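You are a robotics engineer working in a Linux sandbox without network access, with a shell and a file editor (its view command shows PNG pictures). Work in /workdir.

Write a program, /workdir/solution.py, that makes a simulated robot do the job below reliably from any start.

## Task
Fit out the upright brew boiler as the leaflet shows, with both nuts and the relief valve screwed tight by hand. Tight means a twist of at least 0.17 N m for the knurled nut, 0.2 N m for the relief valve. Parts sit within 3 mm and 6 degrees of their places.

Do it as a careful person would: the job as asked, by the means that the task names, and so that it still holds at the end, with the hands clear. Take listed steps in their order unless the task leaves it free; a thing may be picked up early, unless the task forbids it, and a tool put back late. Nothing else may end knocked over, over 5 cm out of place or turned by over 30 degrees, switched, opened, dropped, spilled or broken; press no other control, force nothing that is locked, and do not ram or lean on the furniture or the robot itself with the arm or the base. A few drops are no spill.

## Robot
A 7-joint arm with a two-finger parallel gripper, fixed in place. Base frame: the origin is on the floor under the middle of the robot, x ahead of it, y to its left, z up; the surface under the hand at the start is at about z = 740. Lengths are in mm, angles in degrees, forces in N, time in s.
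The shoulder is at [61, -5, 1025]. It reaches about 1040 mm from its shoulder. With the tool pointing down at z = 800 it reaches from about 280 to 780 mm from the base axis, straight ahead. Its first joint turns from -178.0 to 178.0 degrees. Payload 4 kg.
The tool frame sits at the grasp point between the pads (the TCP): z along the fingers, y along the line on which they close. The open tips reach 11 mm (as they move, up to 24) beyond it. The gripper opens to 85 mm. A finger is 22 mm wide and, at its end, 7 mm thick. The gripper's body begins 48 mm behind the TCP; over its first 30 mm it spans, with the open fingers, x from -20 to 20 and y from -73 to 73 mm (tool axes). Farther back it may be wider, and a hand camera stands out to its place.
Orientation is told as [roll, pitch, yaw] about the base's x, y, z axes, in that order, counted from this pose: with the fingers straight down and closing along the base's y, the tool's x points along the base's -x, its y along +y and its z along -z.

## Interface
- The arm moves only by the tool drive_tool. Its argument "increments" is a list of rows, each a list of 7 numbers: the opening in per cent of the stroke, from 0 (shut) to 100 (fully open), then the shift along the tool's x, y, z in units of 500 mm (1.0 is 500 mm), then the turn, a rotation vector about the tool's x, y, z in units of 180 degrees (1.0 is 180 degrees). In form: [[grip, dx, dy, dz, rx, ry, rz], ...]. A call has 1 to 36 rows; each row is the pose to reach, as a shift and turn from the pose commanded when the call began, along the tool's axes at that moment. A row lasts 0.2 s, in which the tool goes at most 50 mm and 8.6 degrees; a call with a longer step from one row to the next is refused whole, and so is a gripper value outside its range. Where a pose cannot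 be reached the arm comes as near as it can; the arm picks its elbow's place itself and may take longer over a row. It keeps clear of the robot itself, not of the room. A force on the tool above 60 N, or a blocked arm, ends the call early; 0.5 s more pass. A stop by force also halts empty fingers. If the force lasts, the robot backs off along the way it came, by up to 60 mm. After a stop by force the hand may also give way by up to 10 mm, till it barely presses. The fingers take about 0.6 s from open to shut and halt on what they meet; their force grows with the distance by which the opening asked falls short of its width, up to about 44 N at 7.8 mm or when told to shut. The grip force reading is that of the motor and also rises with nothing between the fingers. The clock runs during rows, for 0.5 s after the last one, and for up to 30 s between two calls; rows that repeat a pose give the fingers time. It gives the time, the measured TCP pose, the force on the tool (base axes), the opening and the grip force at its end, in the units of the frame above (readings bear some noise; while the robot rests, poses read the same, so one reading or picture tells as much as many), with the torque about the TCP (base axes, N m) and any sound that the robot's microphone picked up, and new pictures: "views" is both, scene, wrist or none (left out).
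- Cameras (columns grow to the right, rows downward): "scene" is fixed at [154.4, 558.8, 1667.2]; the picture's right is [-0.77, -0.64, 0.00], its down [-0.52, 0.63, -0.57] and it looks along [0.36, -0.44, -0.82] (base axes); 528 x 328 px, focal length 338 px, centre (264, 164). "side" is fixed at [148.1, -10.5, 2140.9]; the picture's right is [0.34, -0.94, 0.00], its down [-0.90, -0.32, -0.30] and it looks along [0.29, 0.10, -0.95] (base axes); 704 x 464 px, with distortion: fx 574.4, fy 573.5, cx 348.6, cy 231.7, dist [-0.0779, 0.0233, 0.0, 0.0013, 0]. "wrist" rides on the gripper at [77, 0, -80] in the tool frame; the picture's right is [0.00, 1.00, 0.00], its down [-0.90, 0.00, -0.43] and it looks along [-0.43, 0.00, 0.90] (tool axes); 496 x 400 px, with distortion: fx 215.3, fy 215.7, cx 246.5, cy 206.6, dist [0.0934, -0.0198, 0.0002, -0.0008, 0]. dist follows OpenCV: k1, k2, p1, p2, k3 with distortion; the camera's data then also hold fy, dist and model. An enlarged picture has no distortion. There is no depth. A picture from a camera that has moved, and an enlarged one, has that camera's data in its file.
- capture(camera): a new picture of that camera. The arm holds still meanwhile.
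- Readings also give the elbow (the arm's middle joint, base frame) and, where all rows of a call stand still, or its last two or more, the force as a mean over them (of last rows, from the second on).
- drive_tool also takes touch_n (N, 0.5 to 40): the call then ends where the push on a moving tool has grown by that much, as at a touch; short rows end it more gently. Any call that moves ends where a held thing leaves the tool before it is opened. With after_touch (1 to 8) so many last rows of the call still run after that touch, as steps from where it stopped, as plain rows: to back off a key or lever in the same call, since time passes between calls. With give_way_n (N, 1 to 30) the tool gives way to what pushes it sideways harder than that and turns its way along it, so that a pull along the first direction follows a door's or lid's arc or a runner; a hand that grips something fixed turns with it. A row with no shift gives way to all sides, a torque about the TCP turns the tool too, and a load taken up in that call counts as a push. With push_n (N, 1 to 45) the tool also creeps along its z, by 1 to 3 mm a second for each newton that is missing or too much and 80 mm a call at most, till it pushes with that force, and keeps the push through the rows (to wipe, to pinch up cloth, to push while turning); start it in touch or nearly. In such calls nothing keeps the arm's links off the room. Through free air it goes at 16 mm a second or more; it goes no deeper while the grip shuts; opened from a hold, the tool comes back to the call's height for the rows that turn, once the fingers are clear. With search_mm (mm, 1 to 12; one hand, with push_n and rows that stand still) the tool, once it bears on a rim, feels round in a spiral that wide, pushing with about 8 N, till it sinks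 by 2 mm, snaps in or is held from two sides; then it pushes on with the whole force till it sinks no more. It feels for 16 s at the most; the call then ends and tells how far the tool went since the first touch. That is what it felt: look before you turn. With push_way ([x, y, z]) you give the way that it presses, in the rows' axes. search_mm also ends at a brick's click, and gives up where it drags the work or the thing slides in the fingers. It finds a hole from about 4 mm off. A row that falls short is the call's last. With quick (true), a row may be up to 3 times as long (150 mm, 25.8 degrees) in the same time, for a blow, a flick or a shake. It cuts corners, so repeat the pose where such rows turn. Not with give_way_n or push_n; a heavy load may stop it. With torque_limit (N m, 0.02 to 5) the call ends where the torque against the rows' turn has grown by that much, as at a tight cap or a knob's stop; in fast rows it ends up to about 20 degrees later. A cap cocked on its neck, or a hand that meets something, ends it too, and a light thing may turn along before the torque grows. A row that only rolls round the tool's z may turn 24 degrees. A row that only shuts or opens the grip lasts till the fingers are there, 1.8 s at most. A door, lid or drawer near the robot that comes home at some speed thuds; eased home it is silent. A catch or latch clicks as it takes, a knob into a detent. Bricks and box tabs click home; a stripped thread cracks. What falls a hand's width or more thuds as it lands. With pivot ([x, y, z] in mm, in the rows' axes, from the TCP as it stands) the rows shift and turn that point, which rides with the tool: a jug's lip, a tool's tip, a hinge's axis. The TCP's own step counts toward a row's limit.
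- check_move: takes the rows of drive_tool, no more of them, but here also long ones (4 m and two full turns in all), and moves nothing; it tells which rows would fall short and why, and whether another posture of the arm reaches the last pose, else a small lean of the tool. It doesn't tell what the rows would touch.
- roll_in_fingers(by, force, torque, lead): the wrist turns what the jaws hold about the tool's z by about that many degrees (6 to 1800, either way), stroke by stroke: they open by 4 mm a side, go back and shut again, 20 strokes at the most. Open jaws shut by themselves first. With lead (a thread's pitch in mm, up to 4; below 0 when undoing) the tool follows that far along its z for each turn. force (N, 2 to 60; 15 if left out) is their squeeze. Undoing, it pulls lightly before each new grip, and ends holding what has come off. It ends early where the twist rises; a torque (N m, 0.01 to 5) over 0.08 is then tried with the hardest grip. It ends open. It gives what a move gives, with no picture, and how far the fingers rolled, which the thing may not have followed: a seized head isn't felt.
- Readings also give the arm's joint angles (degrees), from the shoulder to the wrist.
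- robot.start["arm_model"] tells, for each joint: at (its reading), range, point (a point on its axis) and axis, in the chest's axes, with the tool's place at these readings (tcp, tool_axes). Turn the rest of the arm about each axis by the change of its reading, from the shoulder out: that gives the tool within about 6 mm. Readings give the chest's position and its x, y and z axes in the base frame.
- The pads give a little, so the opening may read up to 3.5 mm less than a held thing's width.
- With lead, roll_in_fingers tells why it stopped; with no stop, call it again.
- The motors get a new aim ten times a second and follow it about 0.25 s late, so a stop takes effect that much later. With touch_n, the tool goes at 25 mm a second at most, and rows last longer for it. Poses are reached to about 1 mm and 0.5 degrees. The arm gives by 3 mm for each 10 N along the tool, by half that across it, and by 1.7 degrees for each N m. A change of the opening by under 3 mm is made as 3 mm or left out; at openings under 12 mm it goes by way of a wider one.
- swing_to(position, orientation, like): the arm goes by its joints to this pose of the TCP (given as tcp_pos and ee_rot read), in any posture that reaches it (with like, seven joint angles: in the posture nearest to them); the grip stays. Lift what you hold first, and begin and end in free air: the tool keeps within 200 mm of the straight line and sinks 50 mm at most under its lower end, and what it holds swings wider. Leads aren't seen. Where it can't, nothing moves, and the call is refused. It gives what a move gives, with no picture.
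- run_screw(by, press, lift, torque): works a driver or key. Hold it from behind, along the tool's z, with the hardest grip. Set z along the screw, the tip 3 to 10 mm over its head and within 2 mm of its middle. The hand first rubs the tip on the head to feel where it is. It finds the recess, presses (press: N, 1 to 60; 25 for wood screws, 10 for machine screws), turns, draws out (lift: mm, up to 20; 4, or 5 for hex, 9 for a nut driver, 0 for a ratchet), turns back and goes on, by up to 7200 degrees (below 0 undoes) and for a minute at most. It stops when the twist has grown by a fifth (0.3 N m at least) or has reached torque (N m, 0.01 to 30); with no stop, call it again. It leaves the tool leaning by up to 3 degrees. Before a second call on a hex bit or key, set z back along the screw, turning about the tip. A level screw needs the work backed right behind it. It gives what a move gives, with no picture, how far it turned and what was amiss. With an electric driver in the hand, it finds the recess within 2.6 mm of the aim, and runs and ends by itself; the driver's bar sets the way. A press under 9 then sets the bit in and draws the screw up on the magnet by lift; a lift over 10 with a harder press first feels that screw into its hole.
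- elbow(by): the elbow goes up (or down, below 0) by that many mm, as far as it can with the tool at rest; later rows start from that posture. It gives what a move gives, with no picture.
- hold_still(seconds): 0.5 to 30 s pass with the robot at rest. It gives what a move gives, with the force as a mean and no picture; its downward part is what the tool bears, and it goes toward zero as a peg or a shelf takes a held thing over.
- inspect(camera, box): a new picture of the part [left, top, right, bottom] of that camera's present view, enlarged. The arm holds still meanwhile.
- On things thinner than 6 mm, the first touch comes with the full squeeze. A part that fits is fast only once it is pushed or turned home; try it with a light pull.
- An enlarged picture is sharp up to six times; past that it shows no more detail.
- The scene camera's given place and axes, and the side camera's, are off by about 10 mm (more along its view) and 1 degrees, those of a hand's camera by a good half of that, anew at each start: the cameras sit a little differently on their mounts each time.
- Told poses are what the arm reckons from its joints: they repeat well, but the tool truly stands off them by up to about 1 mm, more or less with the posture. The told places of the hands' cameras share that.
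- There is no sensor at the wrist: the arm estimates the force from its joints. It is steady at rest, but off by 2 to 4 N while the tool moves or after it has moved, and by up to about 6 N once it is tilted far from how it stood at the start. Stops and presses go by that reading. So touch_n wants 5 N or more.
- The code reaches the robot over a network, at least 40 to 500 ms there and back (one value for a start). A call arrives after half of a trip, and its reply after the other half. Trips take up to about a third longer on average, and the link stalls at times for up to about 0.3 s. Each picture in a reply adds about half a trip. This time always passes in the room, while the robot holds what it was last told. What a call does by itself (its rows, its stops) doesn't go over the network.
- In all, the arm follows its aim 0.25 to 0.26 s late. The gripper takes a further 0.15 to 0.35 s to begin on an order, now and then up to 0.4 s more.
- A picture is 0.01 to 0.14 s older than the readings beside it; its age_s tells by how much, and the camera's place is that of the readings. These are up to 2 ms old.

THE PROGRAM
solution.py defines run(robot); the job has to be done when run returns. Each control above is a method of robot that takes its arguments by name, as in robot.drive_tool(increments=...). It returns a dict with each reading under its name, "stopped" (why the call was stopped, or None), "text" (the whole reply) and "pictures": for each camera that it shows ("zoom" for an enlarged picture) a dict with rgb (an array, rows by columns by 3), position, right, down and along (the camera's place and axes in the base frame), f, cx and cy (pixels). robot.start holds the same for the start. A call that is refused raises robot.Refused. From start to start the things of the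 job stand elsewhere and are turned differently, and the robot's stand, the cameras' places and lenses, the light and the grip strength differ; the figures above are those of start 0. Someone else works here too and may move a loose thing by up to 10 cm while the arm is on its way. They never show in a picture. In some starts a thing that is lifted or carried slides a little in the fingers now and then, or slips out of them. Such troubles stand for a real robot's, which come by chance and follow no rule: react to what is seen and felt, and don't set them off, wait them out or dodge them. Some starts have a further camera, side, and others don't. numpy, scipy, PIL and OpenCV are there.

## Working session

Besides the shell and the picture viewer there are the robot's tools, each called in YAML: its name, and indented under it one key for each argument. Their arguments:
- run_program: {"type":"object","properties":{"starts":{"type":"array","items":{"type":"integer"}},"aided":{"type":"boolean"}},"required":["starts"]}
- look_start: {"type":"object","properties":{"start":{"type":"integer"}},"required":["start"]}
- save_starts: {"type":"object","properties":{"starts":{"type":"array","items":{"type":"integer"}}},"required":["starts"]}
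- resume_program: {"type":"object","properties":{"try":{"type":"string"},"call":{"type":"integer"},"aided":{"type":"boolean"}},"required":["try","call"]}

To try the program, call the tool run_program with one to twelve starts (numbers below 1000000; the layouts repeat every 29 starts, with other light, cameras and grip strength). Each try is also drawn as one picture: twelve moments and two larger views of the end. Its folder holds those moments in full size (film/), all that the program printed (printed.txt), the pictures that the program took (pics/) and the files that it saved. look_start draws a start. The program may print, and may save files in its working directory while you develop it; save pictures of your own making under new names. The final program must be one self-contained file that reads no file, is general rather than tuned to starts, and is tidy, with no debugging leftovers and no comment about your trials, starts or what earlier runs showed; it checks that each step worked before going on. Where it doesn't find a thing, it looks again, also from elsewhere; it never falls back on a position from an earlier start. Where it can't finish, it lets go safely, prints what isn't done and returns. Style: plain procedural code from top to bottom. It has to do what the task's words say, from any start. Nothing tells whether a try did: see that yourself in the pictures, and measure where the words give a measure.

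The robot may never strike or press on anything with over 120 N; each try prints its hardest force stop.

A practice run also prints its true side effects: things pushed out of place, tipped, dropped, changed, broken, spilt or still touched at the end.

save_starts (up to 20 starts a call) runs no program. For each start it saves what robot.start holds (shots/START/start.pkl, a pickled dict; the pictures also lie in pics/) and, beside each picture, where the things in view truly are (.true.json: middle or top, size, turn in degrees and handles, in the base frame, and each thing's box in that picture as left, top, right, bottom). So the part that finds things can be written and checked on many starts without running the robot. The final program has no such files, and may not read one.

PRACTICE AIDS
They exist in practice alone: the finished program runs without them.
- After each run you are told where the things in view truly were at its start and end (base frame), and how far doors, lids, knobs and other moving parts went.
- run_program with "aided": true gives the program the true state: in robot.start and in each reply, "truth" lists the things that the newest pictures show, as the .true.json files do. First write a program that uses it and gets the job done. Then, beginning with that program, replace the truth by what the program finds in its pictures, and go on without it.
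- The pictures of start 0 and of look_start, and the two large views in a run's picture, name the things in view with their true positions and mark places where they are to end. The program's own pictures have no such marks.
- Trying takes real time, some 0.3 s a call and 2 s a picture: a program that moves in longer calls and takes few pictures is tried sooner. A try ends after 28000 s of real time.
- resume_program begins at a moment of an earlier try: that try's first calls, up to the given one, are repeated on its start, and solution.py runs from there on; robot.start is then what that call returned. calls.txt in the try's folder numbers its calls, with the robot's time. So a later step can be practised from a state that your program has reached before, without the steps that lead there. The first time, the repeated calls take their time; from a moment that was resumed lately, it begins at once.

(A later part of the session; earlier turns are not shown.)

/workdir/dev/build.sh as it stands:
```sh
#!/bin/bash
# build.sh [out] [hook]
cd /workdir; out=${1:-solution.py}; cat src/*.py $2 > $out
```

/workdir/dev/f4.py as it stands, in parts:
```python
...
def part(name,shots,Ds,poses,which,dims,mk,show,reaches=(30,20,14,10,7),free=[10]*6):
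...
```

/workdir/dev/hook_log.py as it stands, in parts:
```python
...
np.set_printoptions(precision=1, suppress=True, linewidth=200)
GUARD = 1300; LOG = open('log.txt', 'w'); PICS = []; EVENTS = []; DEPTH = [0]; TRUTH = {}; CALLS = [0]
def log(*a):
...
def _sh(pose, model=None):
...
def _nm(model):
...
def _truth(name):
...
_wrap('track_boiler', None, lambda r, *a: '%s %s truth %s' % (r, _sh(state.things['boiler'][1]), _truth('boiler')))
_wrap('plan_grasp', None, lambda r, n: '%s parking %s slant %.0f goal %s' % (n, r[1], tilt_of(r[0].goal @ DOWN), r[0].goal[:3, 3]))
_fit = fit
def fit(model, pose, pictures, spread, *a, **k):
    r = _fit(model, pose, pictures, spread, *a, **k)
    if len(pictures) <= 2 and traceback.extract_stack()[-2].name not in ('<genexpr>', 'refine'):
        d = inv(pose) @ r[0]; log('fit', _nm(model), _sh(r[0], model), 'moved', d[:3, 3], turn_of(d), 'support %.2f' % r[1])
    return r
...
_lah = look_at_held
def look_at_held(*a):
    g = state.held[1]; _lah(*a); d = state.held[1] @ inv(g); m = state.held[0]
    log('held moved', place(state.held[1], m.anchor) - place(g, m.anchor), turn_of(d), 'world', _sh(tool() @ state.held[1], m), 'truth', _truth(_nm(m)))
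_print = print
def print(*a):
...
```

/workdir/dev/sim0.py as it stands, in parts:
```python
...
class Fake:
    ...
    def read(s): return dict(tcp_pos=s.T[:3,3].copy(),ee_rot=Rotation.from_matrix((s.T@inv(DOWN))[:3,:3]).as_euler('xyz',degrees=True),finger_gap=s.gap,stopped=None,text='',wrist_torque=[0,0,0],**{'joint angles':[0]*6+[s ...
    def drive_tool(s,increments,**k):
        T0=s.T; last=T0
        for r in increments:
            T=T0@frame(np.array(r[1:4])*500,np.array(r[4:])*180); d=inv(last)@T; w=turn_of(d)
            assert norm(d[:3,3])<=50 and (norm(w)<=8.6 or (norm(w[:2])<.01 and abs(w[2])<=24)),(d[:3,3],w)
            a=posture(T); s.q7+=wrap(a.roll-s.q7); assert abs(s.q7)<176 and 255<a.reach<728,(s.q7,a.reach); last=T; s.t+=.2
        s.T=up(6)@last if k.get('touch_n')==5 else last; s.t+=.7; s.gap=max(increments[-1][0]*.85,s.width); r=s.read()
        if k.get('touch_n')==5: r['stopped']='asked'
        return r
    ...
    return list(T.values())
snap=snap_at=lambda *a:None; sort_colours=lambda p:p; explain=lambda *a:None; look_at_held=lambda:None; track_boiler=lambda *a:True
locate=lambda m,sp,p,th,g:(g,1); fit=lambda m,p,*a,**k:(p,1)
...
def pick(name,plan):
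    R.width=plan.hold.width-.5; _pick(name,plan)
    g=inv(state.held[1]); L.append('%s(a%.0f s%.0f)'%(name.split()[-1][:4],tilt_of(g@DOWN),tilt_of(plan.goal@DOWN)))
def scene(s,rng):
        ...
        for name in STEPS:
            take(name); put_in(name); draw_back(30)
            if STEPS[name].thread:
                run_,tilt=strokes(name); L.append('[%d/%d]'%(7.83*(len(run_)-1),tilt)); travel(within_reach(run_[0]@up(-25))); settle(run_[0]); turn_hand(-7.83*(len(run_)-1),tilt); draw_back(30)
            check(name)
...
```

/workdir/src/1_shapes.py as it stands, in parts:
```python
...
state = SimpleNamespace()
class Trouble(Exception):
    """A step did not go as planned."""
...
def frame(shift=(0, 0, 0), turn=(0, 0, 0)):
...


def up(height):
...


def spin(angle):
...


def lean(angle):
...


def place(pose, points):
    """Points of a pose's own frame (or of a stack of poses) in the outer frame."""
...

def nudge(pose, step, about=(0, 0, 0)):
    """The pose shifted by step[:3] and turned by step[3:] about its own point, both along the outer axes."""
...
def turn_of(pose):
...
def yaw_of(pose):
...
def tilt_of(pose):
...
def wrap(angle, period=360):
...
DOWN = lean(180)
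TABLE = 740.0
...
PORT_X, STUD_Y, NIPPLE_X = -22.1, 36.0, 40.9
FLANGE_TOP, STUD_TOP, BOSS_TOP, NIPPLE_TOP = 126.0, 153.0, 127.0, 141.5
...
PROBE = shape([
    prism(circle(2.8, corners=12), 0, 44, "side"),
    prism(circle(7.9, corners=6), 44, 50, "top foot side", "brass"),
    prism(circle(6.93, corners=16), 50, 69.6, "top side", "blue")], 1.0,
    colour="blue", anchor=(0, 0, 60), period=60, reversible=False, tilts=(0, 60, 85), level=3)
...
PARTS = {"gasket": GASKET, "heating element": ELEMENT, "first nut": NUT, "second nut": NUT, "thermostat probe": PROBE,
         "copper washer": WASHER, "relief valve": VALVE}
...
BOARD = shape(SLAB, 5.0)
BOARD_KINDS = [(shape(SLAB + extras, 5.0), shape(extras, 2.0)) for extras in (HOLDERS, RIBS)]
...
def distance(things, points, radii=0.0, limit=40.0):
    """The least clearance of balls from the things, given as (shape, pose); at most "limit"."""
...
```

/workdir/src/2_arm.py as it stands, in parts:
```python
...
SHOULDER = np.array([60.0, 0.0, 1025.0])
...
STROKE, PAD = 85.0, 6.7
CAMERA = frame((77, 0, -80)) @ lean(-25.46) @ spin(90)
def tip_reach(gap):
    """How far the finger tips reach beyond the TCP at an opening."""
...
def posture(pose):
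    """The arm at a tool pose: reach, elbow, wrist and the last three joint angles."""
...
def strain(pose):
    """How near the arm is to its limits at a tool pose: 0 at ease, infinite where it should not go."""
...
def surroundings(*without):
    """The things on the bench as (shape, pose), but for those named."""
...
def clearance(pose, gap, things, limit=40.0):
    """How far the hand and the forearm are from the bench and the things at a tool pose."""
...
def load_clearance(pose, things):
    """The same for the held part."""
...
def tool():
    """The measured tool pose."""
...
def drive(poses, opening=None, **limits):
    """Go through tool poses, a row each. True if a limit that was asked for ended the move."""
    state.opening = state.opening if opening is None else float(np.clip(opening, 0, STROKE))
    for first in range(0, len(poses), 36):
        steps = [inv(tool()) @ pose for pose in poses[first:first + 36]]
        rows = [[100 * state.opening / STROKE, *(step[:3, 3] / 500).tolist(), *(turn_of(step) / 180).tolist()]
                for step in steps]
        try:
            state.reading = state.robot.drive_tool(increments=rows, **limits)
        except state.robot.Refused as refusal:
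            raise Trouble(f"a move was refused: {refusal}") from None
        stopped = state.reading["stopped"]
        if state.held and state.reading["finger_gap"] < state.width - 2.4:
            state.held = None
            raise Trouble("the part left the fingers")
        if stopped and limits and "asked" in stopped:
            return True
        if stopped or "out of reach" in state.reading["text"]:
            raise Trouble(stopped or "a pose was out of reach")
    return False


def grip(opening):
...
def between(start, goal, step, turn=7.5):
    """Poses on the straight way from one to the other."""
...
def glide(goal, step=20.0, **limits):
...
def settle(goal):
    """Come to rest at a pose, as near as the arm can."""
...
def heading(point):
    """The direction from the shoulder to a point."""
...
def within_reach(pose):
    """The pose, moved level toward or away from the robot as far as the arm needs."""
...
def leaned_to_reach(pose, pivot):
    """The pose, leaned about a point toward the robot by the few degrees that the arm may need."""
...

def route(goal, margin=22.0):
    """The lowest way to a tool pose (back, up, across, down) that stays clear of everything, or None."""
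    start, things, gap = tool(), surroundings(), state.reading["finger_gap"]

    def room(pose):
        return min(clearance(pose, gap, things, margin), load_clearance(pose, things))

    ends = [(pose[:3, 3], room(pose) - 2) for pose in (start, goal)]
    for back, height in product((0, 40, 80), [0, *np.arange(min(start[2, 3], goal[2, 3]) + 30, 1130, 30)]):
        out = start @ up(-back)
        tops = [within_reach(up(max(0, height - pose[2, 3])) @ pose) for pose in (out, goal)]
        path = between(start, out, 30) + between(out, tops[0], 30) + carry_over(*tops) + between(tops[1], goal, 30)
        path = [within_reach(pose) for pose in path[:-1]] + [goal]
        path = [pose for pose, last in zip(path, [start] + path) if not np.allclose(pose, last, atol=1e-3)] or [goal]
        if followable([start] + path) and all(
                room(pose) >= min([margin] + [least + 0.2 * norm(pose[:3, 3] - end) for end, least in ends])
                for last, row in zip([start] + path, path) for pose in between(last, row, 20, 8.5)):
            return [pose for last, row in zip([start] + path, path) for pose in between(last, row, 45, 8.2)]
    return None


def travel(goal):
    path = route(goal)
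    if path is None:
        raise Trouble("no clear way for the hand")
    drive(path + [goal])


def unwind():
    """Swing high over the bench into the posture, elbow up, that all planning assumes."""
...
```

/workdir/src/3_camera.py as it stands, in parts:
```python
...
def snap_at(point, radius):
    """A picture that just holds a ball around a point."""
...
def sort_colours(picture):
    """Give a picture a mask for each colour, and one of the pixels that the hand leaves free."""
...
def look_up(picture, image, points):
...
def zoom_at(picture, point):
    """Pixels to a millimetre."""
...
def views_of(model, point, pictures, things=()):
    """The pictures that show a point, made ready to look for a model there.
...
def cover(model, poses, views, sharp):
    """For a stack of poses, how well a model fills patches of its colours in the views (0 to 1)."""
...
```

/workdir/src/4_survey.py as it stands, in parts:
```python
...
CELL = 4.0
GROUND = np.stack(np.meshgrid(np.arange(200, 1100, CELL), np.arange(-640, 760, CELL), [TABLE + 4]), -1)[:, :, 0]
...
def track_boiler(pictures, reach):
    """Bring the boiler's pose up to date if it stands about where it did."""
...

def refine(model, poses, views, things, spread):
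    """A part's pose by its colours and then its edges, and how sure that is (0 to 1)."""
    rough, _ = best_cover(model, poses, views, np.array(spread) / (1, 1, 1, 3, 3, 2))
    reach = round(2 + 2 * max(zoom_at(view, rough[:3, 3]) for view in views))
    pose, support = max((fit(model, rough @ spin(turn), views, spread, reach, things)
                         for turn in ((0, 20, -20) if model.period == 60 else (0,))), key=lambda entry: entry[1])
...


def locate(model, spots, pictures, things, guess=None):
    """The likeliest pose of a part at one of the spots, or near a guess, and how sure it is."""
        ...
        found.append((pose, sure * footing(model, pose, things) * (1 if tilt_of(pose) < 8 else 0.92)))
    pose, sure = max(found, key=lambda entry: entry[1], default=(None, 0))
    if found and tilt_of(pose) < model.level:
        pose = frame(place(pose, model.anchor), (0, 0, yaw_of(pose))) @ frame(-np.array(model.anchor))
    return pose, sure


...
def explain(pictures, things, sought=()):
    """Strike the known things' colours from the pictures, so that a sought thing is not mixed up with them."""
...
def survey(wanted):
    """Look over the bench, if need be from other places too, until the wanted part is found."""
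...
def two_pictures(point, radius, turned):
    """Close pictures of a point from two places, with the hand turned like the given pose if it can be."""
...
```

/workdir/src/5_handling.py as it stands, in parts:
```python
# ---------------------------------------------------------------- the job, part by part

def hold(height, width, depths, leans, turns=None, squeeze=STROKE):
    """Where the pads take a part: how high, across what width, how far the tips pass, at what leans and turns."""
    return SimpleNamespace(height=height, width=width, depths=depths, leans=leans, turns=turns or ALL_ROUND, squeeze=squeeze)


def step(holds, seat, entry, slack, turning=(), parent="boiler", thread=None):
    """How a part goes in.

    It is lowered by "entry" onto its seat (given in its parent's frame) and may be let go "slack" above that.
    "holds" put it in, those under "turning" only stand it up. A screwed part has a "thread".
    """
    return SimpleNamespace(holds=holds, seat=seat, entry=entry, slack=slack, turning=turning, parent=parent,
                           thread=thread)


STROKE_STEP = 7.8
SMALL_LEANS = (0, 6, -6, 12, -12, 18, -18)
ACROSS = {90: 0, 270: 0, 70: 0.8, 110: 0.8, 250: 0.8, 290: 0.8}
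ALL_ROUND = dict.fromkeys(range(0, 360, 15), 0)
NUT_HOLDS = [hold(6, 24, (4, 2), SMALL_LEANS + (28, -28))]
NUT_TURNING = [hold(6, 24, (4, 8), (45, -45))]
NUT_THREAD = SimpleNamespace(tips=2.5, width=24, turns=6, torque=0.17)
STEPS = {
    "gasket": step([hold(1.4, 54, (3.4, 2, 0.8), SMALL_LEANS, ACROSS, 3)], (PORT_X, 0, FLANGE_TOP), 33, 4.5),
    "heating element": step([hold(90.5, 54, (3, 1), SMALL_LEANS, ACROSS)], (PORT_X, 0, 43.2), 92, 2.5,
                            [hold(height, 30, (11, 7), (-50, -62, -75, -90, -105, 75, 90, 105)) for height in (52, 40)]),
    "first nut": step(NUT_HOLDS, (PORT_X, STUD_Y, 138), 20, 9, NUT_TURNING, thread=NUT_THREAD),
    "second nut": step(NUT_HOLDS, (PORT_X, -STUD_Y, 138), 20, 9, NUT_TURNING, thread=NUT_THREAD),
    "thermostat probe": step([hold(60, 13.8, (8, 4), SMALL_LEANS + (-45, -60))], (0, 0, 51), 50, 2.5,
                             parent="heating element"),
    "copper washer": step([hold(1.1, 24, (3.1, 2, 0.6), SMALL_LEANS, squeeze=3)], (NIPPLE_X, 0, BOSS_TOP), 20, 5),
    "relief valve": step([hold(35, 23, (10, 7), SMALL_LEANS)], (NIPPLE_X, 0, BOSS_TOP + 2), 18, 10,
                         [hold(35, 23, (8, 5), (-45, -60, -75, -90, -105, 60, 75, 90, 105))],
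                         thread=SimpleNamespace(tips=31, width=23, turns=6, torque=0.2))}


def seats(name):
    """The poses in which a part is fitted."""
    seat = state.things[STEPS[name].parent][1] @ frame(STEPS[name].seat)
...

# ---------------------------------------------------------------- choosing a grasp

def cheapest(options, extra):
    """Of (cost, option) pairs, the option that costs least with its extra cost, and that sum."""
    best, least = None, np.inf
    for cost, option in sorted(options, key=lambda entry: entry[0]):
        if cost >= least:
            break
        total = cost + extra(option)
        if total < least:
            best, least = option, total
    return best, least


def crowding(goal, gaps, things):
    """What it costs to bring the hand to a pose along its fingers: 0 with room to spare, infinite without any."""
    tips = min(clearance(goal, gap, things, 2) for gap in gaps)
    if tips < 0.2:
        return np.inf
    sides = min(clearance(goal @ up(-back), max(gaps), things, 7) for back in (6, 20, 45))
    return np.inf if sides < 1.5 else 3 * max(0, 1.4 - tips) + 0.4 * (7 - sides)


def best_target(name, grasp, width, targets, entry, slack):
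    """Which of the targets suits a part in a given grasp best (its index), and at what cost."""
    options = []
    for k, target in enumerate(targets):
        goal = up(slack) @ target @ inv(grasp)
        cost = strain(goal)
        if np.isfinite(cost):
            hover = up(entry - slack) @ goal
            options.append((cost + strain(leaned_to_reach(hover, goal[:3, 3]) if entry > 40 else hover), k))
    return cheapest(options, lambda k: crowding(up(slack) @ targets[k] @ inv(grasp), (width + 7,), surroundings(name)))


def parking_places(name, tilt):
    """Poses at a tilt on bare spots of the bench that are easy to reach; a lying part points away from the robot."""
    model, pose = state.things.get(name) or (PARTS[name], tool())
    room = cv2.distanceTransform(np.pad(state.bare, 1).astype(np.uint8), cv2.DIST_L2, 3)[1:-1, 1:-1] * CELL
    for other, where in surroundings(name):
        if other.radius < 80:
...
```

```bash
cd /workdir && cp -r src tmp/src_011 && python3 - <<'EOF'
s=open('src/5_handling.py').read()
head,rest=s.split('# ---------------------------------------------------------------- choosing a grasp')
head='''# ---------------------------------------------------------------- the job, part by part

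def hold(height, width, depths, leans, turns=None, squeeze=STROKE):
    """Where the pads take a part: how high, across what width, how far the tips pass, at what leans and turns."""
    return SimpleNamespace(height=height, width=width, depths=depths, leans=leans, turns=turns or ALL_ROUND,
                           squeeze=squeeze)


def step(holds, seat, entry, slack, turning=(), parent="boiler", thread=None):
    """How a part goes in.

    It is lowered by "entry" onto its seat (given in its parent's frame) and may be let go "slack" above that.
    "holds" put it in, those under "turning" only stand it up. A screwed part has a "thread".
    """
    return SimpleNamespace(holds=holds, seat=seat, entry=entry, slack=slack, turning=turning, parent=parent,
                           thread=thread)


ATTEMPTS = 6
STROKE_STEP = 7.8
SMALL_LEANS = (0, 6, -6, 12, -12, 18, -18)
ACROSS = {90: 0, 270: 0, 70: 0.8, 110: 0.8, 250: 0.8, 290: 0.8}
ALL_ROUND = dict.fromkeys(range(0, 360, 15), 0)
NUT_HOLDS = [hold(6, 24, (4, 2), SMALL_LEANS + (28, -28))]
NUT_TURNING = [hold(6, 24, (4, 8), (45, -45))]
NUT_THREAD = SimpleNamespace(tips=2.5, width=24, turns=6, torque=0.17)
ELEMENT_TURNING = [hold(height, 30, (11, 7), (-50, -62, -75, -90, -105, 75, 90, 105)) for height in (52, 40)]
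VALVE_TURNING = [hold(35, 23, (8, 5, 3.5), (-45, -60, -75, -90, -105, 60, 75, 90, 105))]
VALVE_THREAD = SimpleNamespace(tips=31, width=23, turns=6, torque=0.2)
STEPS = {
    "gasket": step([hold(1.4, 54, (3.4, 2, 0.8), SMALL_LEANS, ACROSS, 3)], (PORT_X, 0, FLANGE_TOP), 33, 4.5),
    "heating element": step([hold(90.5, 54, (3, 1), SMALL_LEANS, ACROSS)], (PORT_X, 0, 43.2), 92, 2.5, ELEMENT_TURNING),
    "first nut": step(NUT_HOLDS, (PORT_X, STUD_Y, 138), 20, 9, NUT_TURNING, thread=NUT_THREAD),
    "second nut": step(NUT_HOLDS, (PORT_X, -STUD_Y, 138), 20, 9, NUT_TURNING, thread=NUT_THREAD),
    "thermostat probe": step([hold(60, 13.8, (8, 4), SMALL_LEANS + (-45, -60))], (0, 0, 50.5), 50, 3,
                             parent="heating element"),
    "copper washer": step([hold(1.1, 24, (3.1, 2, 0.6), SMALL_LEANS, squeeze=3)], (NIPPLE_X, 0, 127.7), 20, 4.5),
    "relief valve": step([hold(35, 23, (10, 7), SMALL_LEANS)], (NIPPLE_X, 0, 129), 18, 10, VALVE_TURNING,
                         thread=VALVE_THREAD)}


def seats(name):
    """The poses in which a part is fitted."""
    seat = state.things[STEPS[name].parent][1] @ frame(STEPS[name].seat)
    return [seat @ spin(turn) for turn in range(0, 360, PARTS[name].period or 15)]


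def at_seat(name, pose, seat):
    """Whether a part at a pose sits within the leaflet's measures of a seat."""
    anchor, change = PARTS[name].anchor, inv(seat) @ pose
    return (norm(place(change, anchor) - anchor) < 2.5 and tilt_of(change) < 5
            and (PARTS[name].period != 180 or abs(wrap(yaw_of(change), 180)) < 5))


def note_fitted(name, seat):
    state.fitted[name] = inv(state.things["boiler"][1]) @ seat
    state.things[name] = PARTS[name], seat


'''
body='''# ---------------------------------------------------------------- choosing a grasp

def cheapest(options, extra):
    """Of (cost, option) pairs, the option that costs least with its extra cost, and that sum."""
    best, least = None, np.inf
    for cost, option in sorted(options, key=lambda entry: entry[0]):
        if cost >= least:
            break
        total = cost + extra(option)
        if total < least:
            best, least = option, total
    return best, least


def crowding(goal, gaps, things):
    """What it costs to bring the hand to a pose along its fingers: 0 with room to spare, infinite without any."""
    tips = min(clearance(goal, gap, things, 2) for gap in gaps)
    if tips < 0.2:
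        return np.inf
    sides = min(clearance(goal @ up(-back), max(gaps), things, 7) for back in (6, 20, 45))
    return np.inf if sides < 1.5 else 3 * max(0, 1.4 - tips) + 0.4 * (7 - sides)


def best_target(name, grasp, width, targets, entry, slack):
    """Which of the targets suits a part in a given grasp best (its index), and at what cost."""
    options = []
    for k, target in enumerate(targets):
        goal = up(slack) @ target @ inv(grasp)
        cost = strain(goal)
        if np.isfinite(cost):
            hover = up(entry - slack) @ goal
            options.append((cost + strain(leaned_to_reach(hover, goal[:3, 3]) if entry > 40 else hover), k))
    return cheapest(options, lambda k: crowding(up(slack) @ targets[k] @ inv(grasp), (width + 7,), surroundings(name)))


def parking_places(name, attitude):
    """Poses on bare spots of the bench that are easy to reach, for a part in an attitude, turned any way."""
    model, pose = state.things.get(name) or (PARTS[name], tool())
    room = cv2.distanceTransform(np.pad(state.bare, 1).astype(np.uint8), cv2.DIST_L2, 3)[1:-1, 1:-1] * CELL
    for other, where in surroundings(name):
        if other.radius < 80:
            room = np.minimum(room, norm(GROUND - place(where, other.middle), axis=-1) - other.radius)
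    merit = (np.minimum(room, 85) - 0.1 * abs(norm(GROUND[..., :2] - SHOULDER[:2], axis=-1) - 480)
             - 0.02 * norm(GROUND - pose[:3, 3], axis=-1) - 1000 * (room < model.radius + 12))
    targets = []
    for _ in range(6):
        spot = GROUND.reshape(-1, 3)[merit.argmax()]
        if merit.max() < -500:
            break
        merit = merit - 1000 * (norm(GROUND - spot, axis=-1) < 90)
        for turn in range(0, 360, 30):
            turned = spin(heading(spot)) @ attitude(turn)
            middle, lowest = place(turned, model.middle), place(turned, model.corners)[:, 2].min()
            targets.append(frame((*(spot - middle)[:2], TABLE - lowest)) @ turned)
    return targets


def best_grasp(name, holds, targets, entry, slack, things):
    """The best way to take a part from among the things so that it can be brought to one of the targets, or None."""
    (model, pose), options = state.things[name], []
    for where in holds:
        for turn, tilt, depth in product(where.turns, where.leans, where.depths):
            goal = pose @ up(where.height) @ spin(turn) @ DOWN @ lean(tilt) @ up(depth - tip_reach(where.width))
            slant = tilt_of(goal @ DOWN)
            if slant < 60:
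                cost = (strain(goal) + strain(within_reach(up(35) @ goal)) + abs(tilt) / 25 + slant / 60
                        + where.depths.index(depth) / 2 + where.turns[turn] + norm(turn_of(inv(tool()) @ goal)) / 300)
                options += [(cost + (spare < 12), SimpleNamespace(goal=goal, hold=where, spare=spare, flat=depth < 1))
                            for spare in ((7,) if depth < 1 else (12, 7))]

    def extra(plan):
        width = plan.hold.width
        if clearance(plan.goal, width + 2, [(model, pose)], 1) < 0.1:
            return np.inf
        cost = crowding(plan.goal, (width, width + plan.spare), things)
        if np.isinf(cost):
            return cost
        return cost + best_target(name, inv(plan.goal) @ pose, width, targets, entry, slack)[1]

    return cheapest(options, extra)[0]


def plan_grasp(name):
    """A grasp in which a part can be fitted; else one to stand it up, or to lay it down better; or else None.

    Where there is no room otherwise, the fingers may brush other loose parts aside.
    """
    job, lying = STEPS[name], lean(PARTS[name].tilts[-1 if not STEPS[name].turning else 2])
    attitudes = [spin] + ([lambda turn: lying @ spin(turn)] if job.turning else [])
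    for brushed in ([name], [part for part in PARTS if part not in state.fitted]):
        things = surroundings(*brushed)
        for attitude in [None] + attitudes:
            if attitude is None:
                plan = best_grasp(name, job.holds, seats(name), job.entry, job.slack, things)
            else:
                plan = best_grasp(name, [*job.holds, *job.turning], parking_places(name, attitude), 25, 1, things)
            if plan:
                plan.parking = attitude
                return plan
    return None


# ---------------------------------------------------------------- taking a part

def look_at_part(name):
    """Measure a part's pose from close by, with the hand turned as it is likely to take it."""
    (model, pose), plan = state.things[name], plan_grasp(name)
    middle = place(pose, model.middle)
    pictures = two_pictures(middle, model.radius, plan.goal if plan else spin(heading(middle) + 180) @ DOWN)
    explain(pictures, surroundings(name), [(model, pose)])
    pose, sure = locate(model, [place(pose, model.anchor)], pictures, surroundings(name), pose)
    if sure < 0.35:
        raise Trouble(f"the {name} is no longer where it was")
    state.things[name] = model, pose


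def pick(name, plan):
    """Close the fingers on a part and lift it clear. For one that lies flat, the tips first feel for the bench."""
    model, pose = state.things[name]
    width = plan.hold.width
    grip(width + plan.spare)
    travel(within_reach(plan.goal @ up(-model.radius / 2 - 20)))
    settle(plan.goal @ up(-18))
    if glide(plan.goal @ up(5 * plan.flat), 2 if plan.flat else 4, touch_n=8):
        if norm((tool() - plan.goal)[:3, 3]) > 3.5:
            raise Trouble(f"the fingers met something on the way to the {name}")
        if not plan.flat:
            glide(up(0.5) @ tool())
    grasp = inv(tool()) @ pose
    grip(width - plan.hold.squeeze)
    if abs(state.reading["finger_gap"] - width + 0.2) > 2:
        raise Trouble(f"the fingers did not close on the {name}")
    state.held, state.width = (model, grasp), state.reading["finger_gap"]
    del state.things[name]
    rise(55 if model is PROBE else 35)


def look_at_held():
    """Measure how the held part sits in the fingers, where it may have slid down or swung. False if it is not seen."""
    model, grasp = state.held
    anchor = place(tool() @ grasp, model.anchor)
    picture = snap_at(anchor, min(model.radius, 50) + 14)
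    picture.hand, hand, trials = picture.hand[:1], picture.tool, []
    views, between_pads = views_of(model, anchor, [sort_colours(picture)]), (0, 0, tip_reach(state.width) - 6)
    for slide, swing in product((0, 3, 5, 7, 10), (0, 9, -9, 20, -20)):
        guess = nudge(hand @ grasp, np.r_[0, 0, -slide, swing * hand[:3, 1]], place(inv(grasp), between_pads))
        pose, support = fit(model, guess, views, (1, 1, 0.7, 0.3, 0.3, 1), round(2 + 1.2 * zoom_at(picture, anchor)))
        sure = cover(model, pose[None], views, True)[0] * (0.3 + 0.7 * support)
        trials.append((sure - 0.08 * (slide != 0) - 0.08 * (swing != 0), pose))
    sure, pose = max(trials, key=lambda trial: trial[0])
    if sure > 0.2:
        state.held = model, inv(hand) @ pose
    return sure > 0.2


def let_go(name, spare):
    """Open the fingers, and draw them back from the part."""
    (model, grasp), state.held = state.held, None
    state.things[name] = model, tool() @ grasp
    grip(state.width + 8)
    if spare > 8:
        grip(state.width + spare)
    draw_back(22 + spare)


def park(name, attitude):
    """Set the held part down on a bare spot: in an attitude if that can be done, or else as it hangs."""
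    look_at_held()
    hanging = frame(turn=turn_of(tool() @ state.held[1]))
    for way, slack in ((attitude, 1), (lambda turn: spin(turn) @ hanging, 4)):
        targets = parking_places(name, way)
        k, _ = best_target(name, state.held[1], state.width, targets, 25, slack)
        if k is not None:
            break
    else:
        raise Trouble(f"there is no place to set the {name} down")
    travel(up(20) @ targets[k] @ inv(state.held[1]))
    look_at_held()
    goal = targets[k] @ inv(state.held[1])
    settle(up(8) @ goal)
    if not glide(up(-12) @ goal, 2, touch_n=6) or tool()[2, 3] > goal[2, 3] + 5:
        raise Trouble(f"the {name} did not come to stand")
    let_go(name, 24)


def take(name):
    """Get a part into the fingers in a way in which it can be fitted, unless it sits in its place already."""
    for _ in range(4):
        if name not in state.things:
            survey(name)
        look_at_part(name)
        for seat in seats(name):
            if at_seat(name, state.things[name][1], seat):
                note_fitted(name, seat)
                return
        plan = plan_grasp(name)
        if plan is None:
            raise Trouble(f"the {name} cannot be grasped as it lies")
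        pick(name, plan)
        if plan.parking is None:
            return
        park(name, plan.parking)
    raise Trouble(f"the {name} would not stand up")


# ---------------------------------------------------------------- fitting a part

def look_at_boiler(name, turned):
    """Measure the boiler, and the part that the named one goes into, from straight above."""
    top = place(state.things["boiler"][1], (0, 0, FLANGE_TOP))
    goal = turned.copy()
    goal[:3, 3] = top + (0, 0, 215) - turned[:3, :3] @ state.camera[:3, 3]
    while min(clearance(goal, state.opening, surroundings()), load_clearance(goal, surroundings())) < 24:
        goal = up(10) @ goal
    travel(within_reach(goal))
    pictures = [snap_at(top, 78)]
    if not track_boiler(pictures, 10):
        raise Trouble("the boiler is no longer where it was")
    parent = STEPS[name].parent
    if parent != "boiler":
        pose, _ = fit(*state.things[parent], pictures, (2, 2, 0.01, 0.01, 0.01, 2), 5, surroundings(parent, "boiler"))
        state.things[parent] = PARTS[parent], pose


def put_in(name):
    """Lower the held part until it bears on its seat, and let it go there. If it catches, look and try again."""
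    job = STEPS[name]
    for aside in ((0, 0), (0, 0), (1.2, 0), (-1.2, 0), (0, 1.2), (0, -1.2)):
        k, _ = best_target(name, state.held[1], state.width, seats(name), job.entry, job.slack)
        if k is None:
            break
        look_at_boiler(name, seats(name)[k] @ inv(state.held[1]))
        if not look_at_held():
            break
        seated = seats(name)[k] @ inv(state.held[1])
        seated = frame(place(spin(yaw_of(seated @ DOWN)), (*aside, 0))) @ seated
        heights = np.linspace(job.entry, -7, min(37, round(job.entry / 2.4) + 4))
        way = [leaned_to_reach(up(height) @ seated, seated[:3, 3]) for height in heights]
        travel(way[0])
        settle(way[0])
        if drive(way[1:], touch_n=6) and tool()[2, 3] < seated[2, 3] + job.slack:
            let_go(name, 8)
            note_fitted(name, seats(name)[k])
            return
        drive([pose for pose in way[::-3] if pose[2, 3] > tool()[2, 3]] + [way[0]])
    park(name, spin)
    raise Trouble(f"the {name} would not go in")


def strokes(name):
    """The longest clockwise run of tool poses round a screwed part, and how far the hand leans in it."""
    thread, seat, best = STEPS[name].thread, seats(name)[0][:3, 3], ([], 0)
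    for tilt in (0, 6, 12, 18):
        height = thread.tips + 4 + 11 * np.sin(np.radians(tilt))
        grasp, run = up(height) @ DOWN @ lean(tilt) @ up(4 - tip_reach(thread.width)), []
        for turn in STROKE_STEP * np.arange(15, -16, -1):
            pose = frame(seat, (0, 0, heading(seat) + 180 + turn)) @ grasp
            free = np.isfinite(strain(pose)) and clearance(pose, thread.width + 9, surroundings(name), 2) > 1
            run = run + [pose] if free else []
            if len(run) > len(best[0]) * (1 if best[1] == tilt else 1.5):
                best = run, tilt
    if len(best[0]) < 7:
        raise Trouble(f"there is no room to turn the {name}")
    return best


def turn_hand(angles, leaning, **limits):
    """Turn the hand through counter-clockwise angles about the upright in its grasp, following a thread of 1 mm."""
    start, about = tool(), (0, 0, tip_reach(state.opening) - 4)
    if leaning:
        return drive([nudge(start, np.array([0, 0, angle / 360, 0, 0, angle]), about) for angle in angles], **limits)
    return drive([start @ frame((0, 0, -angle / 360), (0, 0, -angle)) for angle in angles], **limits)


def ramp(first, last, step):
    return list(np.linspace(first, last, 1 + int(np.ceil(abs(last - first) / step)))[1:])


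def tighten(name):
    """Screw a part down in strokes that end slowly, until it twists back hard enough in two of them running.

    The twist is what the torque on the hand falls by when the fingers open.
    """
    thread = STEPS[name].thread
    run, leaning = strokes(name)
    span, quick, firm = STROKE_STEP * (len(run) - 1), 7.9 if leaning else 23.5, 0
    grip(thread.width + 9)
    travel(within_reach(run[0] @ up(-25)))
    for _ in range(int(360 * (thread.turns + 2) / span) + 6):
        settle(run[0])
        grip(0)
        if abs(state.reading["finger_gap"] - thread.width) > 2.5:
            del state.fitted[name]
            raise Trouble(f"the {name} is not on its thread")
        angle = 40 if firm else span
        halted = turn_hand(ramp(0, 28 - angle, quick) + ramp(28 - angle, -angle, 4) + [-angle] * 3, leaning,
                           torque_limit=0.9)
        pressed = state.reading["wrist_torque"][2]
        grip(thread.width + 9)
        firm = firm + 1 if halted or pressed - state.reading["wrist_torque"][2] > thread.torque + 0.05 else 0
        if firm == 2:
            draw_back(30)
            return
        back = wrap(yaw_of(run[0] @ DOWN) - yaw_of(tool() @ DOWN) - span / 2) + span / 2
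        turn_hand(ramp(0, back, quick), leaning)
    raise Trouble(f"the {name} does not get tight")


def check(name):
    """See that a part sits in its place, by its edges and its colours."""
    model, seat = state.things[name]
    outward = heading(seat[:3, 3]) + 180
    turned = spin(outward + np.clip(wrap(yaw_of(tool() @ DOWN) - outward), -100, 100)) @ DOWN
    pictures = two_pictures(place(seat, model.anchor), min(model.radius, 50), turned)
    pose, support = fit(model, seat, pictures, (3, 3, 3, 3, 3, 6), 12, surroundings(name))
    looks = [look_up(picture, np.any([picture.masks[colour] for colour in model.palette], axis=0),
                     place(pose, model.skin)) for picture in pictures]
    coloured = np.concatenate([values[shown] for values, shown in looks] + [[0]]).mean()
    if support < 0.48 or coloured < 0.5 or not at_seat(name, pose, seat):
        if not STEPS[name].thread:
            del state.fitted[name]
        raise Trouble(f"the {name} is not seen in its place")


# ---------------------------------------------------------------- the whole job

def recover():
    """Get the hand clear after a mishap."""
    if not state.held:
        grip(state.reading["finger_gap"] + 10)
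    rise(100 if state.held else 60)
    joints = state.reading["joint angles"]
    if abs(joints[2]) > 80 or abs(wrap(joints[4] - posture(tool()).swivel)) > 110:
        rise(max(0, 1000 - tool()[2, 3]))
        unwind()


def install(name):
    """Do one step of the leaflet, looking at everything anew after each mishap. True if it is seen to be done."""
    for attempt in range(ATTEMPTS):
        try:
            if attempt:
                recover()
                survey(name)
            if name not in state.fitted and not state.held:
                take(name)
            if state.held:
                put_in(name)
            if STEPS[name].thread:
                tighten(name)
            check(name)
            return True
        except Trouble as trouble:
            print(f"Trouble with the {name}: {trouble}.")
    return False


def leave(name):
    """Set down what the hand still holds, and get it clear of everything."""
    for _ in range(3):
        try:
            recover()
            if state.held:
                park(name, spin)
            return
        except Trouble as trouble:
            print(f"Trouble in clearing the hand: {trouble}.")
    if state.held:
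        glide(up(TABLE - tool()[2, 3]) @ tool(), 4, touch_n=8)
        let_go(name, 24)


def run(robot):
    vars(state).update(robot=robot, reading=robot.start, lens=robot.start["pictures"]["wrist"], camera=CAMERA,
                       calibrated=False, cast=None, opening=STROKE, held=None, width=0, things={}, fitted={})
    unwind()
    undone = list(STEPS)
    for name in STEPS:
        if install(name):
            undone.remove(name)
        elif name not in state.fitted:
            break
    leave(name)
    print(f"Not done: {', '.join(undone)}." if undone else "The boiler is fitted out.")
'''
open('src/5_handling.py','w').write(head+body)

s=open('src/2_arm.py').read()
s=s.replace('''        if state.held and state.reading["finger_gap"] < state.width - 2.4:''','''        if state.held and state.reading["finger_gap"] < max(state.width - 2.4, (state.width + state.opening) / 2):''')
s=s.replace('''def route(goal, margin=22.0):''','''def rise(height):
    drive([within_reach(pose) for pose in between(tool(), up(height) @ tool(), 12)])


def draw_back(length):
    drive([within_reach(pose) for pose in between(tool(), tool() @ up(-length), 15)])


def route(goal, margin):''')
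s=s.replace('''    path = route(goal)
    if path is None:
''','''    path = route(goal, 22) or route(goal, 10)
    if path is None:
''')
open('src/2_arm.py','w').write(s)

s=open('src/4_survey.py').read()
s=s.replace('''def refine(model''','''def raised_out(model, pose, things):
    """A resting part's pose, raised by the little that it seems sunk into the bench or a board."""
    points = place(pose, model.corners)
    slabs = [(BOARD, where) for other, where in things if any(other is kind for kind, _ in BOARD_KINDS)]
    return up(np.clip(-distance(slabs, points, 0, points[:, 2].min() - TABLE), 0, 3)) @ pose


def refine(model''')
s=s.replace('''    pose, sure = max(found, key=lambda entry: entry[1], default=(None, 0))
    if found and tilt_of(pose) < model.level:
        pose = frame(place(pose, model.anchor), (0, 0, yaw_of(pose))) @ frame(-np.array(model.anchor))
    return pose, sure
''','''    if not found:
        return None, 0
    pose, sure = max(found, key=lambda entry: entry[1])
    if tilt_of(pose) < model.level:
        pose = frame(place(pose, model.anchor), (0, 0, yaw_of(pose))) @ frame(-np.array(model.anchor))
    return raised_out(model, pose, things), sure
''')
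open('src/4_survey.py','w').write(s)
EOF
grep -h -o "q \[[^]]*\]" runs/011_start*/log.txt | tr -d 'q[]' | python3 -c "
import sys,numpy as np
a=np.array([[int(x) for x in l.split()] for l in sys.stdin]); print(a.min(0),a.max(0))"
```

```text
[ -86    5  -93   16  -55   28 -164] [ 69 107  81 128  78 115 132]
```

```bash
cd /workdir && python3 - <<'EOF'
s=open('src/5_handling.py').read()
s=s.replace('''    job, lying = STEPS[name], lean(PARTS[name].tilts[-1 if not STEPS[name].turning else 2])
    attitudes = [spin] + ([lambda turn: lying @ spin(turn)] if job.turning else [])
    for brushed in ([name], [part for part in PARTS if part not in state.fitted]):
        things = surroundings(*brushed)
        for attitude in [None] + attitudes:
            if attitude is None:
                plan = best_grasp(name, job.holds, seats(name), job.entry, job.slack, things)
            else:
                plan = best_grasp(name, [*job.holds, *job.turning], parking_places(name, attitude), 25, 1, things)
            if plan:
                plan.parking = attitude
                return plan
    return None
''','''    job = STEPS[name]
    attitudes = [None, spin] + [lambda turn: lean(PARTS[name].tilts[2]) @ spin(turn)] * bool(job.turning)
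    for brushed, attitude in product(([name], set(PARTS) - set(state.fitted)), attitudes):
        things = surroundings(*brushed)
        if attitude is None:
            plan = best_grasp(name, job.holds, seats(name), job.entry, job.slack, things)
        else:
            plan = best_grasp(name, [*job.holds, *job.turning], parking_places(name, attitude), 25, 1, things)
        if plan:
            plan.parking = attitude
            return plan
    return None
''')
s=s.replace('''    if abs(joints[2]) > 80 or abs(wrap(joints[4] - posture(tool()).swivel)) > 110:''','''    if abs(joints[2]) > 120 or joints[5] < 0:''')
open('src/5_handling.py','w').write(s)

s=open('dev/hook_log.py').read()
s=s.replace("""'%s parking %s slant %.0f goal %s' % (n, r[1], tilt_of(r[0].goal @ DOWN), r[0].goal[:3, 3]))""","""'%s parking %s slant %.0f goal %s spare %d flat %d' % (n, r.parking and r.parking.__name__, tilt_of(r.goal @ DOWN), r.goal[:3, 3], r.spare, r.flat) if r else 'NONE')""")
s=s.replace("not in ('<genexpr>', 'refine')","not in ('<genexpr>', 'refine', 'look_at_held')")
s=s.replace("g = state.held[1]; _lah(*a);","g = state.held[1]; ok = _lah(*a);")
s=s.replace("log('held moved', place(state.held[1], m.anchor) - place(g, m.anchor), turn_of(d), 'world', _sh(tool() @ state.held[1], m), 'truth', _truth(_nm(m)))","log('held moved', ok, place(state.held[1], m.anchor) - place(g, m.anchor), turn_of(d), 'world', _sh(tool() @ state.held[1], m), 'truth', _truth(_nm(m)))\n    return ok")
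s=s.replace("GUARD = 1300","GUARD = 1800").replace("> 1500","> 2000")
open('dev/hook_log.py','w').write(s)

s=open('dev/sim0.py').read()
s=s.replace("s.T=up(6)@last if k.get('touch_n')==5 else last;","who=[f.name for f in traceback.extract_stack()]; s.T=up(12 if 'park' in who else 7)@last if k.get('touch_n')==6 else up(5)@last if FLAT[0] and k.get('touch_n')==8 else last;")
s=s.replace("if k.get('touch_n')==5: r['stopped']='asked'","if k.get('touch_n')==6: r['stopped']='asked'")
s=s.replace("look_at_held=lambda:None","look_at_held=lambda:True; FLAT=[0]")
s=s.replace("R.width=plan.hold.width-.5; _pick","FLAT[0]=plan.flat; R.width=plan.hold.width-.5; _pick")
s=s.replace("put_in(name); draw_back(30)","put_in(name)")
s=s.replace("turn_hand(-7.83*(len(run_)-1),tilt)","turn_hand(ramp(0,-7.8*(len(run_)-1),7.9),tilt)")
s=s.replace("            check(name)","            m,seat=state.things[name]; o=heading(seat[:3,3])+180; two_pictures(place(seat,m.anchor),min(m.radius,50),spin(o+np.clip(wrap(yaw_of(tool()@DOWN)-o),-100,100))@DOWN)")
s=s.replace("L.append('%s(a%.0f s%.0f)'%(name.split()[-1][:4],","L.append('%s(a%.0f s%.0f)'%(name.split()[-1][:4]+'*'*(plan.spare<12),")
open('dev/sim0.py','w').write(s)
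EOF
python3 dev/sim0.py "range(0,10)" > tmp/a.txt 2>&1 & python3 dev/sim0.py "range(10,20)" > tmp/b.txt 2>&1; wait; cat tmp/a.txt tmp/b.txt
```

```text
0 319s cpu 8 gask(a0 s0) elem(a0 s0) nut(a0 s0) [234/0] nut(a0 s0) [234/0] prob(a0 s0) wash(a0 s0) valv(a90 s15) valv(a75 s18) valv(a0 s0) [234/0]
1 301s cpu 5 gask(a6 s6) elem(a0 s0) nut(a0 s0) [234/0] nut(a0 s0) [234/0] prob(a0 s0) wash(a0 s0) valv(a60 s33) valv(a0 s0) [234/0]
2 305s cpu 5 gask(a0 s0) elem(a0 s0) nut(a0 s0) [234/0] nut(a0 s0) [234/0] prob(a0 s0) wash(a0 s0) valv(a60 s33) valv(a0 s0) [234/0]
3 325s cpu 8 gask(a18 s18) elem(a0 s0) nut(a0 s0) [234/0] nut(a0 s0) [234/0] prob(a0 s0) wash(a6 s6) valv(a90 s3) valv(a75 s18) valv(a0 s0) [234/0]
4 304s cpu 4 gask(a18 s18) elem(a0 s0) nut(a0 s0) [234/0] nut(a0 s0) [234/0] prob(a0 s0) wash(a6 s6) valv(a60 s20) valv(a0 s0) [234/0]
5 306s cpu 6 gask(a0 s0) elem(a0 s0) nut(a12 s12) [234/0] nut(a0 s0) [234/0] prob(a6 s6) wash(a0 s0) valv(a60 s33) valv(a6 s6) [234/0]
6 300s cpu 5 gask(a0 s0) elem(a0 s0) nut(a0 s0) [234/0] nut(a0 s0) [234/0] prob(a12 s12) wash(a6 s6) valv(a75 s15) valv(a6 s6) [234/0]
7 290s cpu 5 gask(a0 s0) elem(a0 s0) nut(a0 s0) [234/0] nut(a0 s0) [234/0] prob(a0 s0) wash(a0 s0) valv(a45 s33) valv(a0 s0) [234/0]
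8 307s cpu 7 gask(a0 s0) elem(a0 s0) nut(a28 s5) [234/0] nut(a0 s0) [234/0] prob(a0 s0) wash(a0 s0) valv(a60 s33) valv(a0 s0) [234/0]
9 362s cpu 12 gask(a12 s12) elem(a62 s23) elem(a75 s8) elem(a0 s0) nut(a6 s6) [234/0] nut(a0 s0) [234/0] prob(a0 s0) wash(a0 s0) valv(a75 s18) valv(a0 s0) [234/0]
10 333s cpu 5 gask(a18 s18) elem(a75 s12) elem(a0 s0) nut(a0 s0) [234/0] nut(a0 s0) [234/0] prob(a0 s0) wash(a0 s0) valv(a60 s33) valv(a0 s0) [234/0]
11 294s cpu 6 gask(a0 s0) elem(a0 s0) nut(a0 s0) [234/0] nut(a0 s28) [234/0] prob(a0 s0) wash(a12 s12) valv(a60 s33) valv(a12 s12) [125/12]
12 321s cpu 8 gask(a0 s0) elem(a0 s0) nut(a0 s0) [234/0] nut(a0 s0) [234/0] prob(a0 s0) wash(a0 s0) valv(a90 s3) valv(a60 s33) valv(a0 s0) [234/0]
13 290s cpu 4 gask(a0 s0) elem(a12 s12) nut(a0 s0) [234/0] nut(a0 s0) [234/0] prob(a0 s0) wash(a0 s0) valv(a60 s33) valv(a0 s0) [234/0]
14 298s cpu 6 gask(a0 s0) elem(a0 s0) nut(a0 s0) [234/0] nut(a28 s9) [234/0] prob(a0 s0) wash(a0 s0) valv(a75 s18) valv(a0 s0) [234/0]
15 321s cpu 9 gask(a0 s0) elem(a18 s18) nut(a0 s0) [234/0] nut(a28 s9) [234/0] prob(a0 s0) wash(a0 s0) valv(a105 s12) valv(a60 s33) valv(a0 s0) [234/0]
16 301s cpu 5 gask(a0 s0) elem(a0 s0) nut(a0 s0) [234/0] nut(a0 s0) [234/0] prob(a0 s0) wash(a0 s0) valv(a60 s16) valv(a0 s0) [234/0]
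17 296s cpu 4 gask(a0 s0) elem(a0 s0) nut(a0 s0) [234/0] nut(a0 s0) [234/0] prob(a0 s0) wash(a0 s0) valv(a60 s33) valv(a0 s0) [234/0]
18 303s cpu 7 gask(a0 s0) elem(a0 s0) nut(a0 s0) [234/0] nut(a0 s0) [234/0] prob(a0 s0) wash(a0 s0) valv(a75 s18) valv(a0 s0) [234/0]
19 292s cpu 7 gask(a12 s12) elem(a6 s6) nut(a6 s6) [234/0] nut(a0 s0) [234/0] prob(a6 s6) wash(a12 s12) valv(a75 s18) valv(a12 s12) [93/6]
```

```bash
cd /workdir && dev/build.sh solution.py dev/hook_log.py && python3 -c "import ast;ast.parse(open('solution.py').read())"
```

```text
(no output)
```

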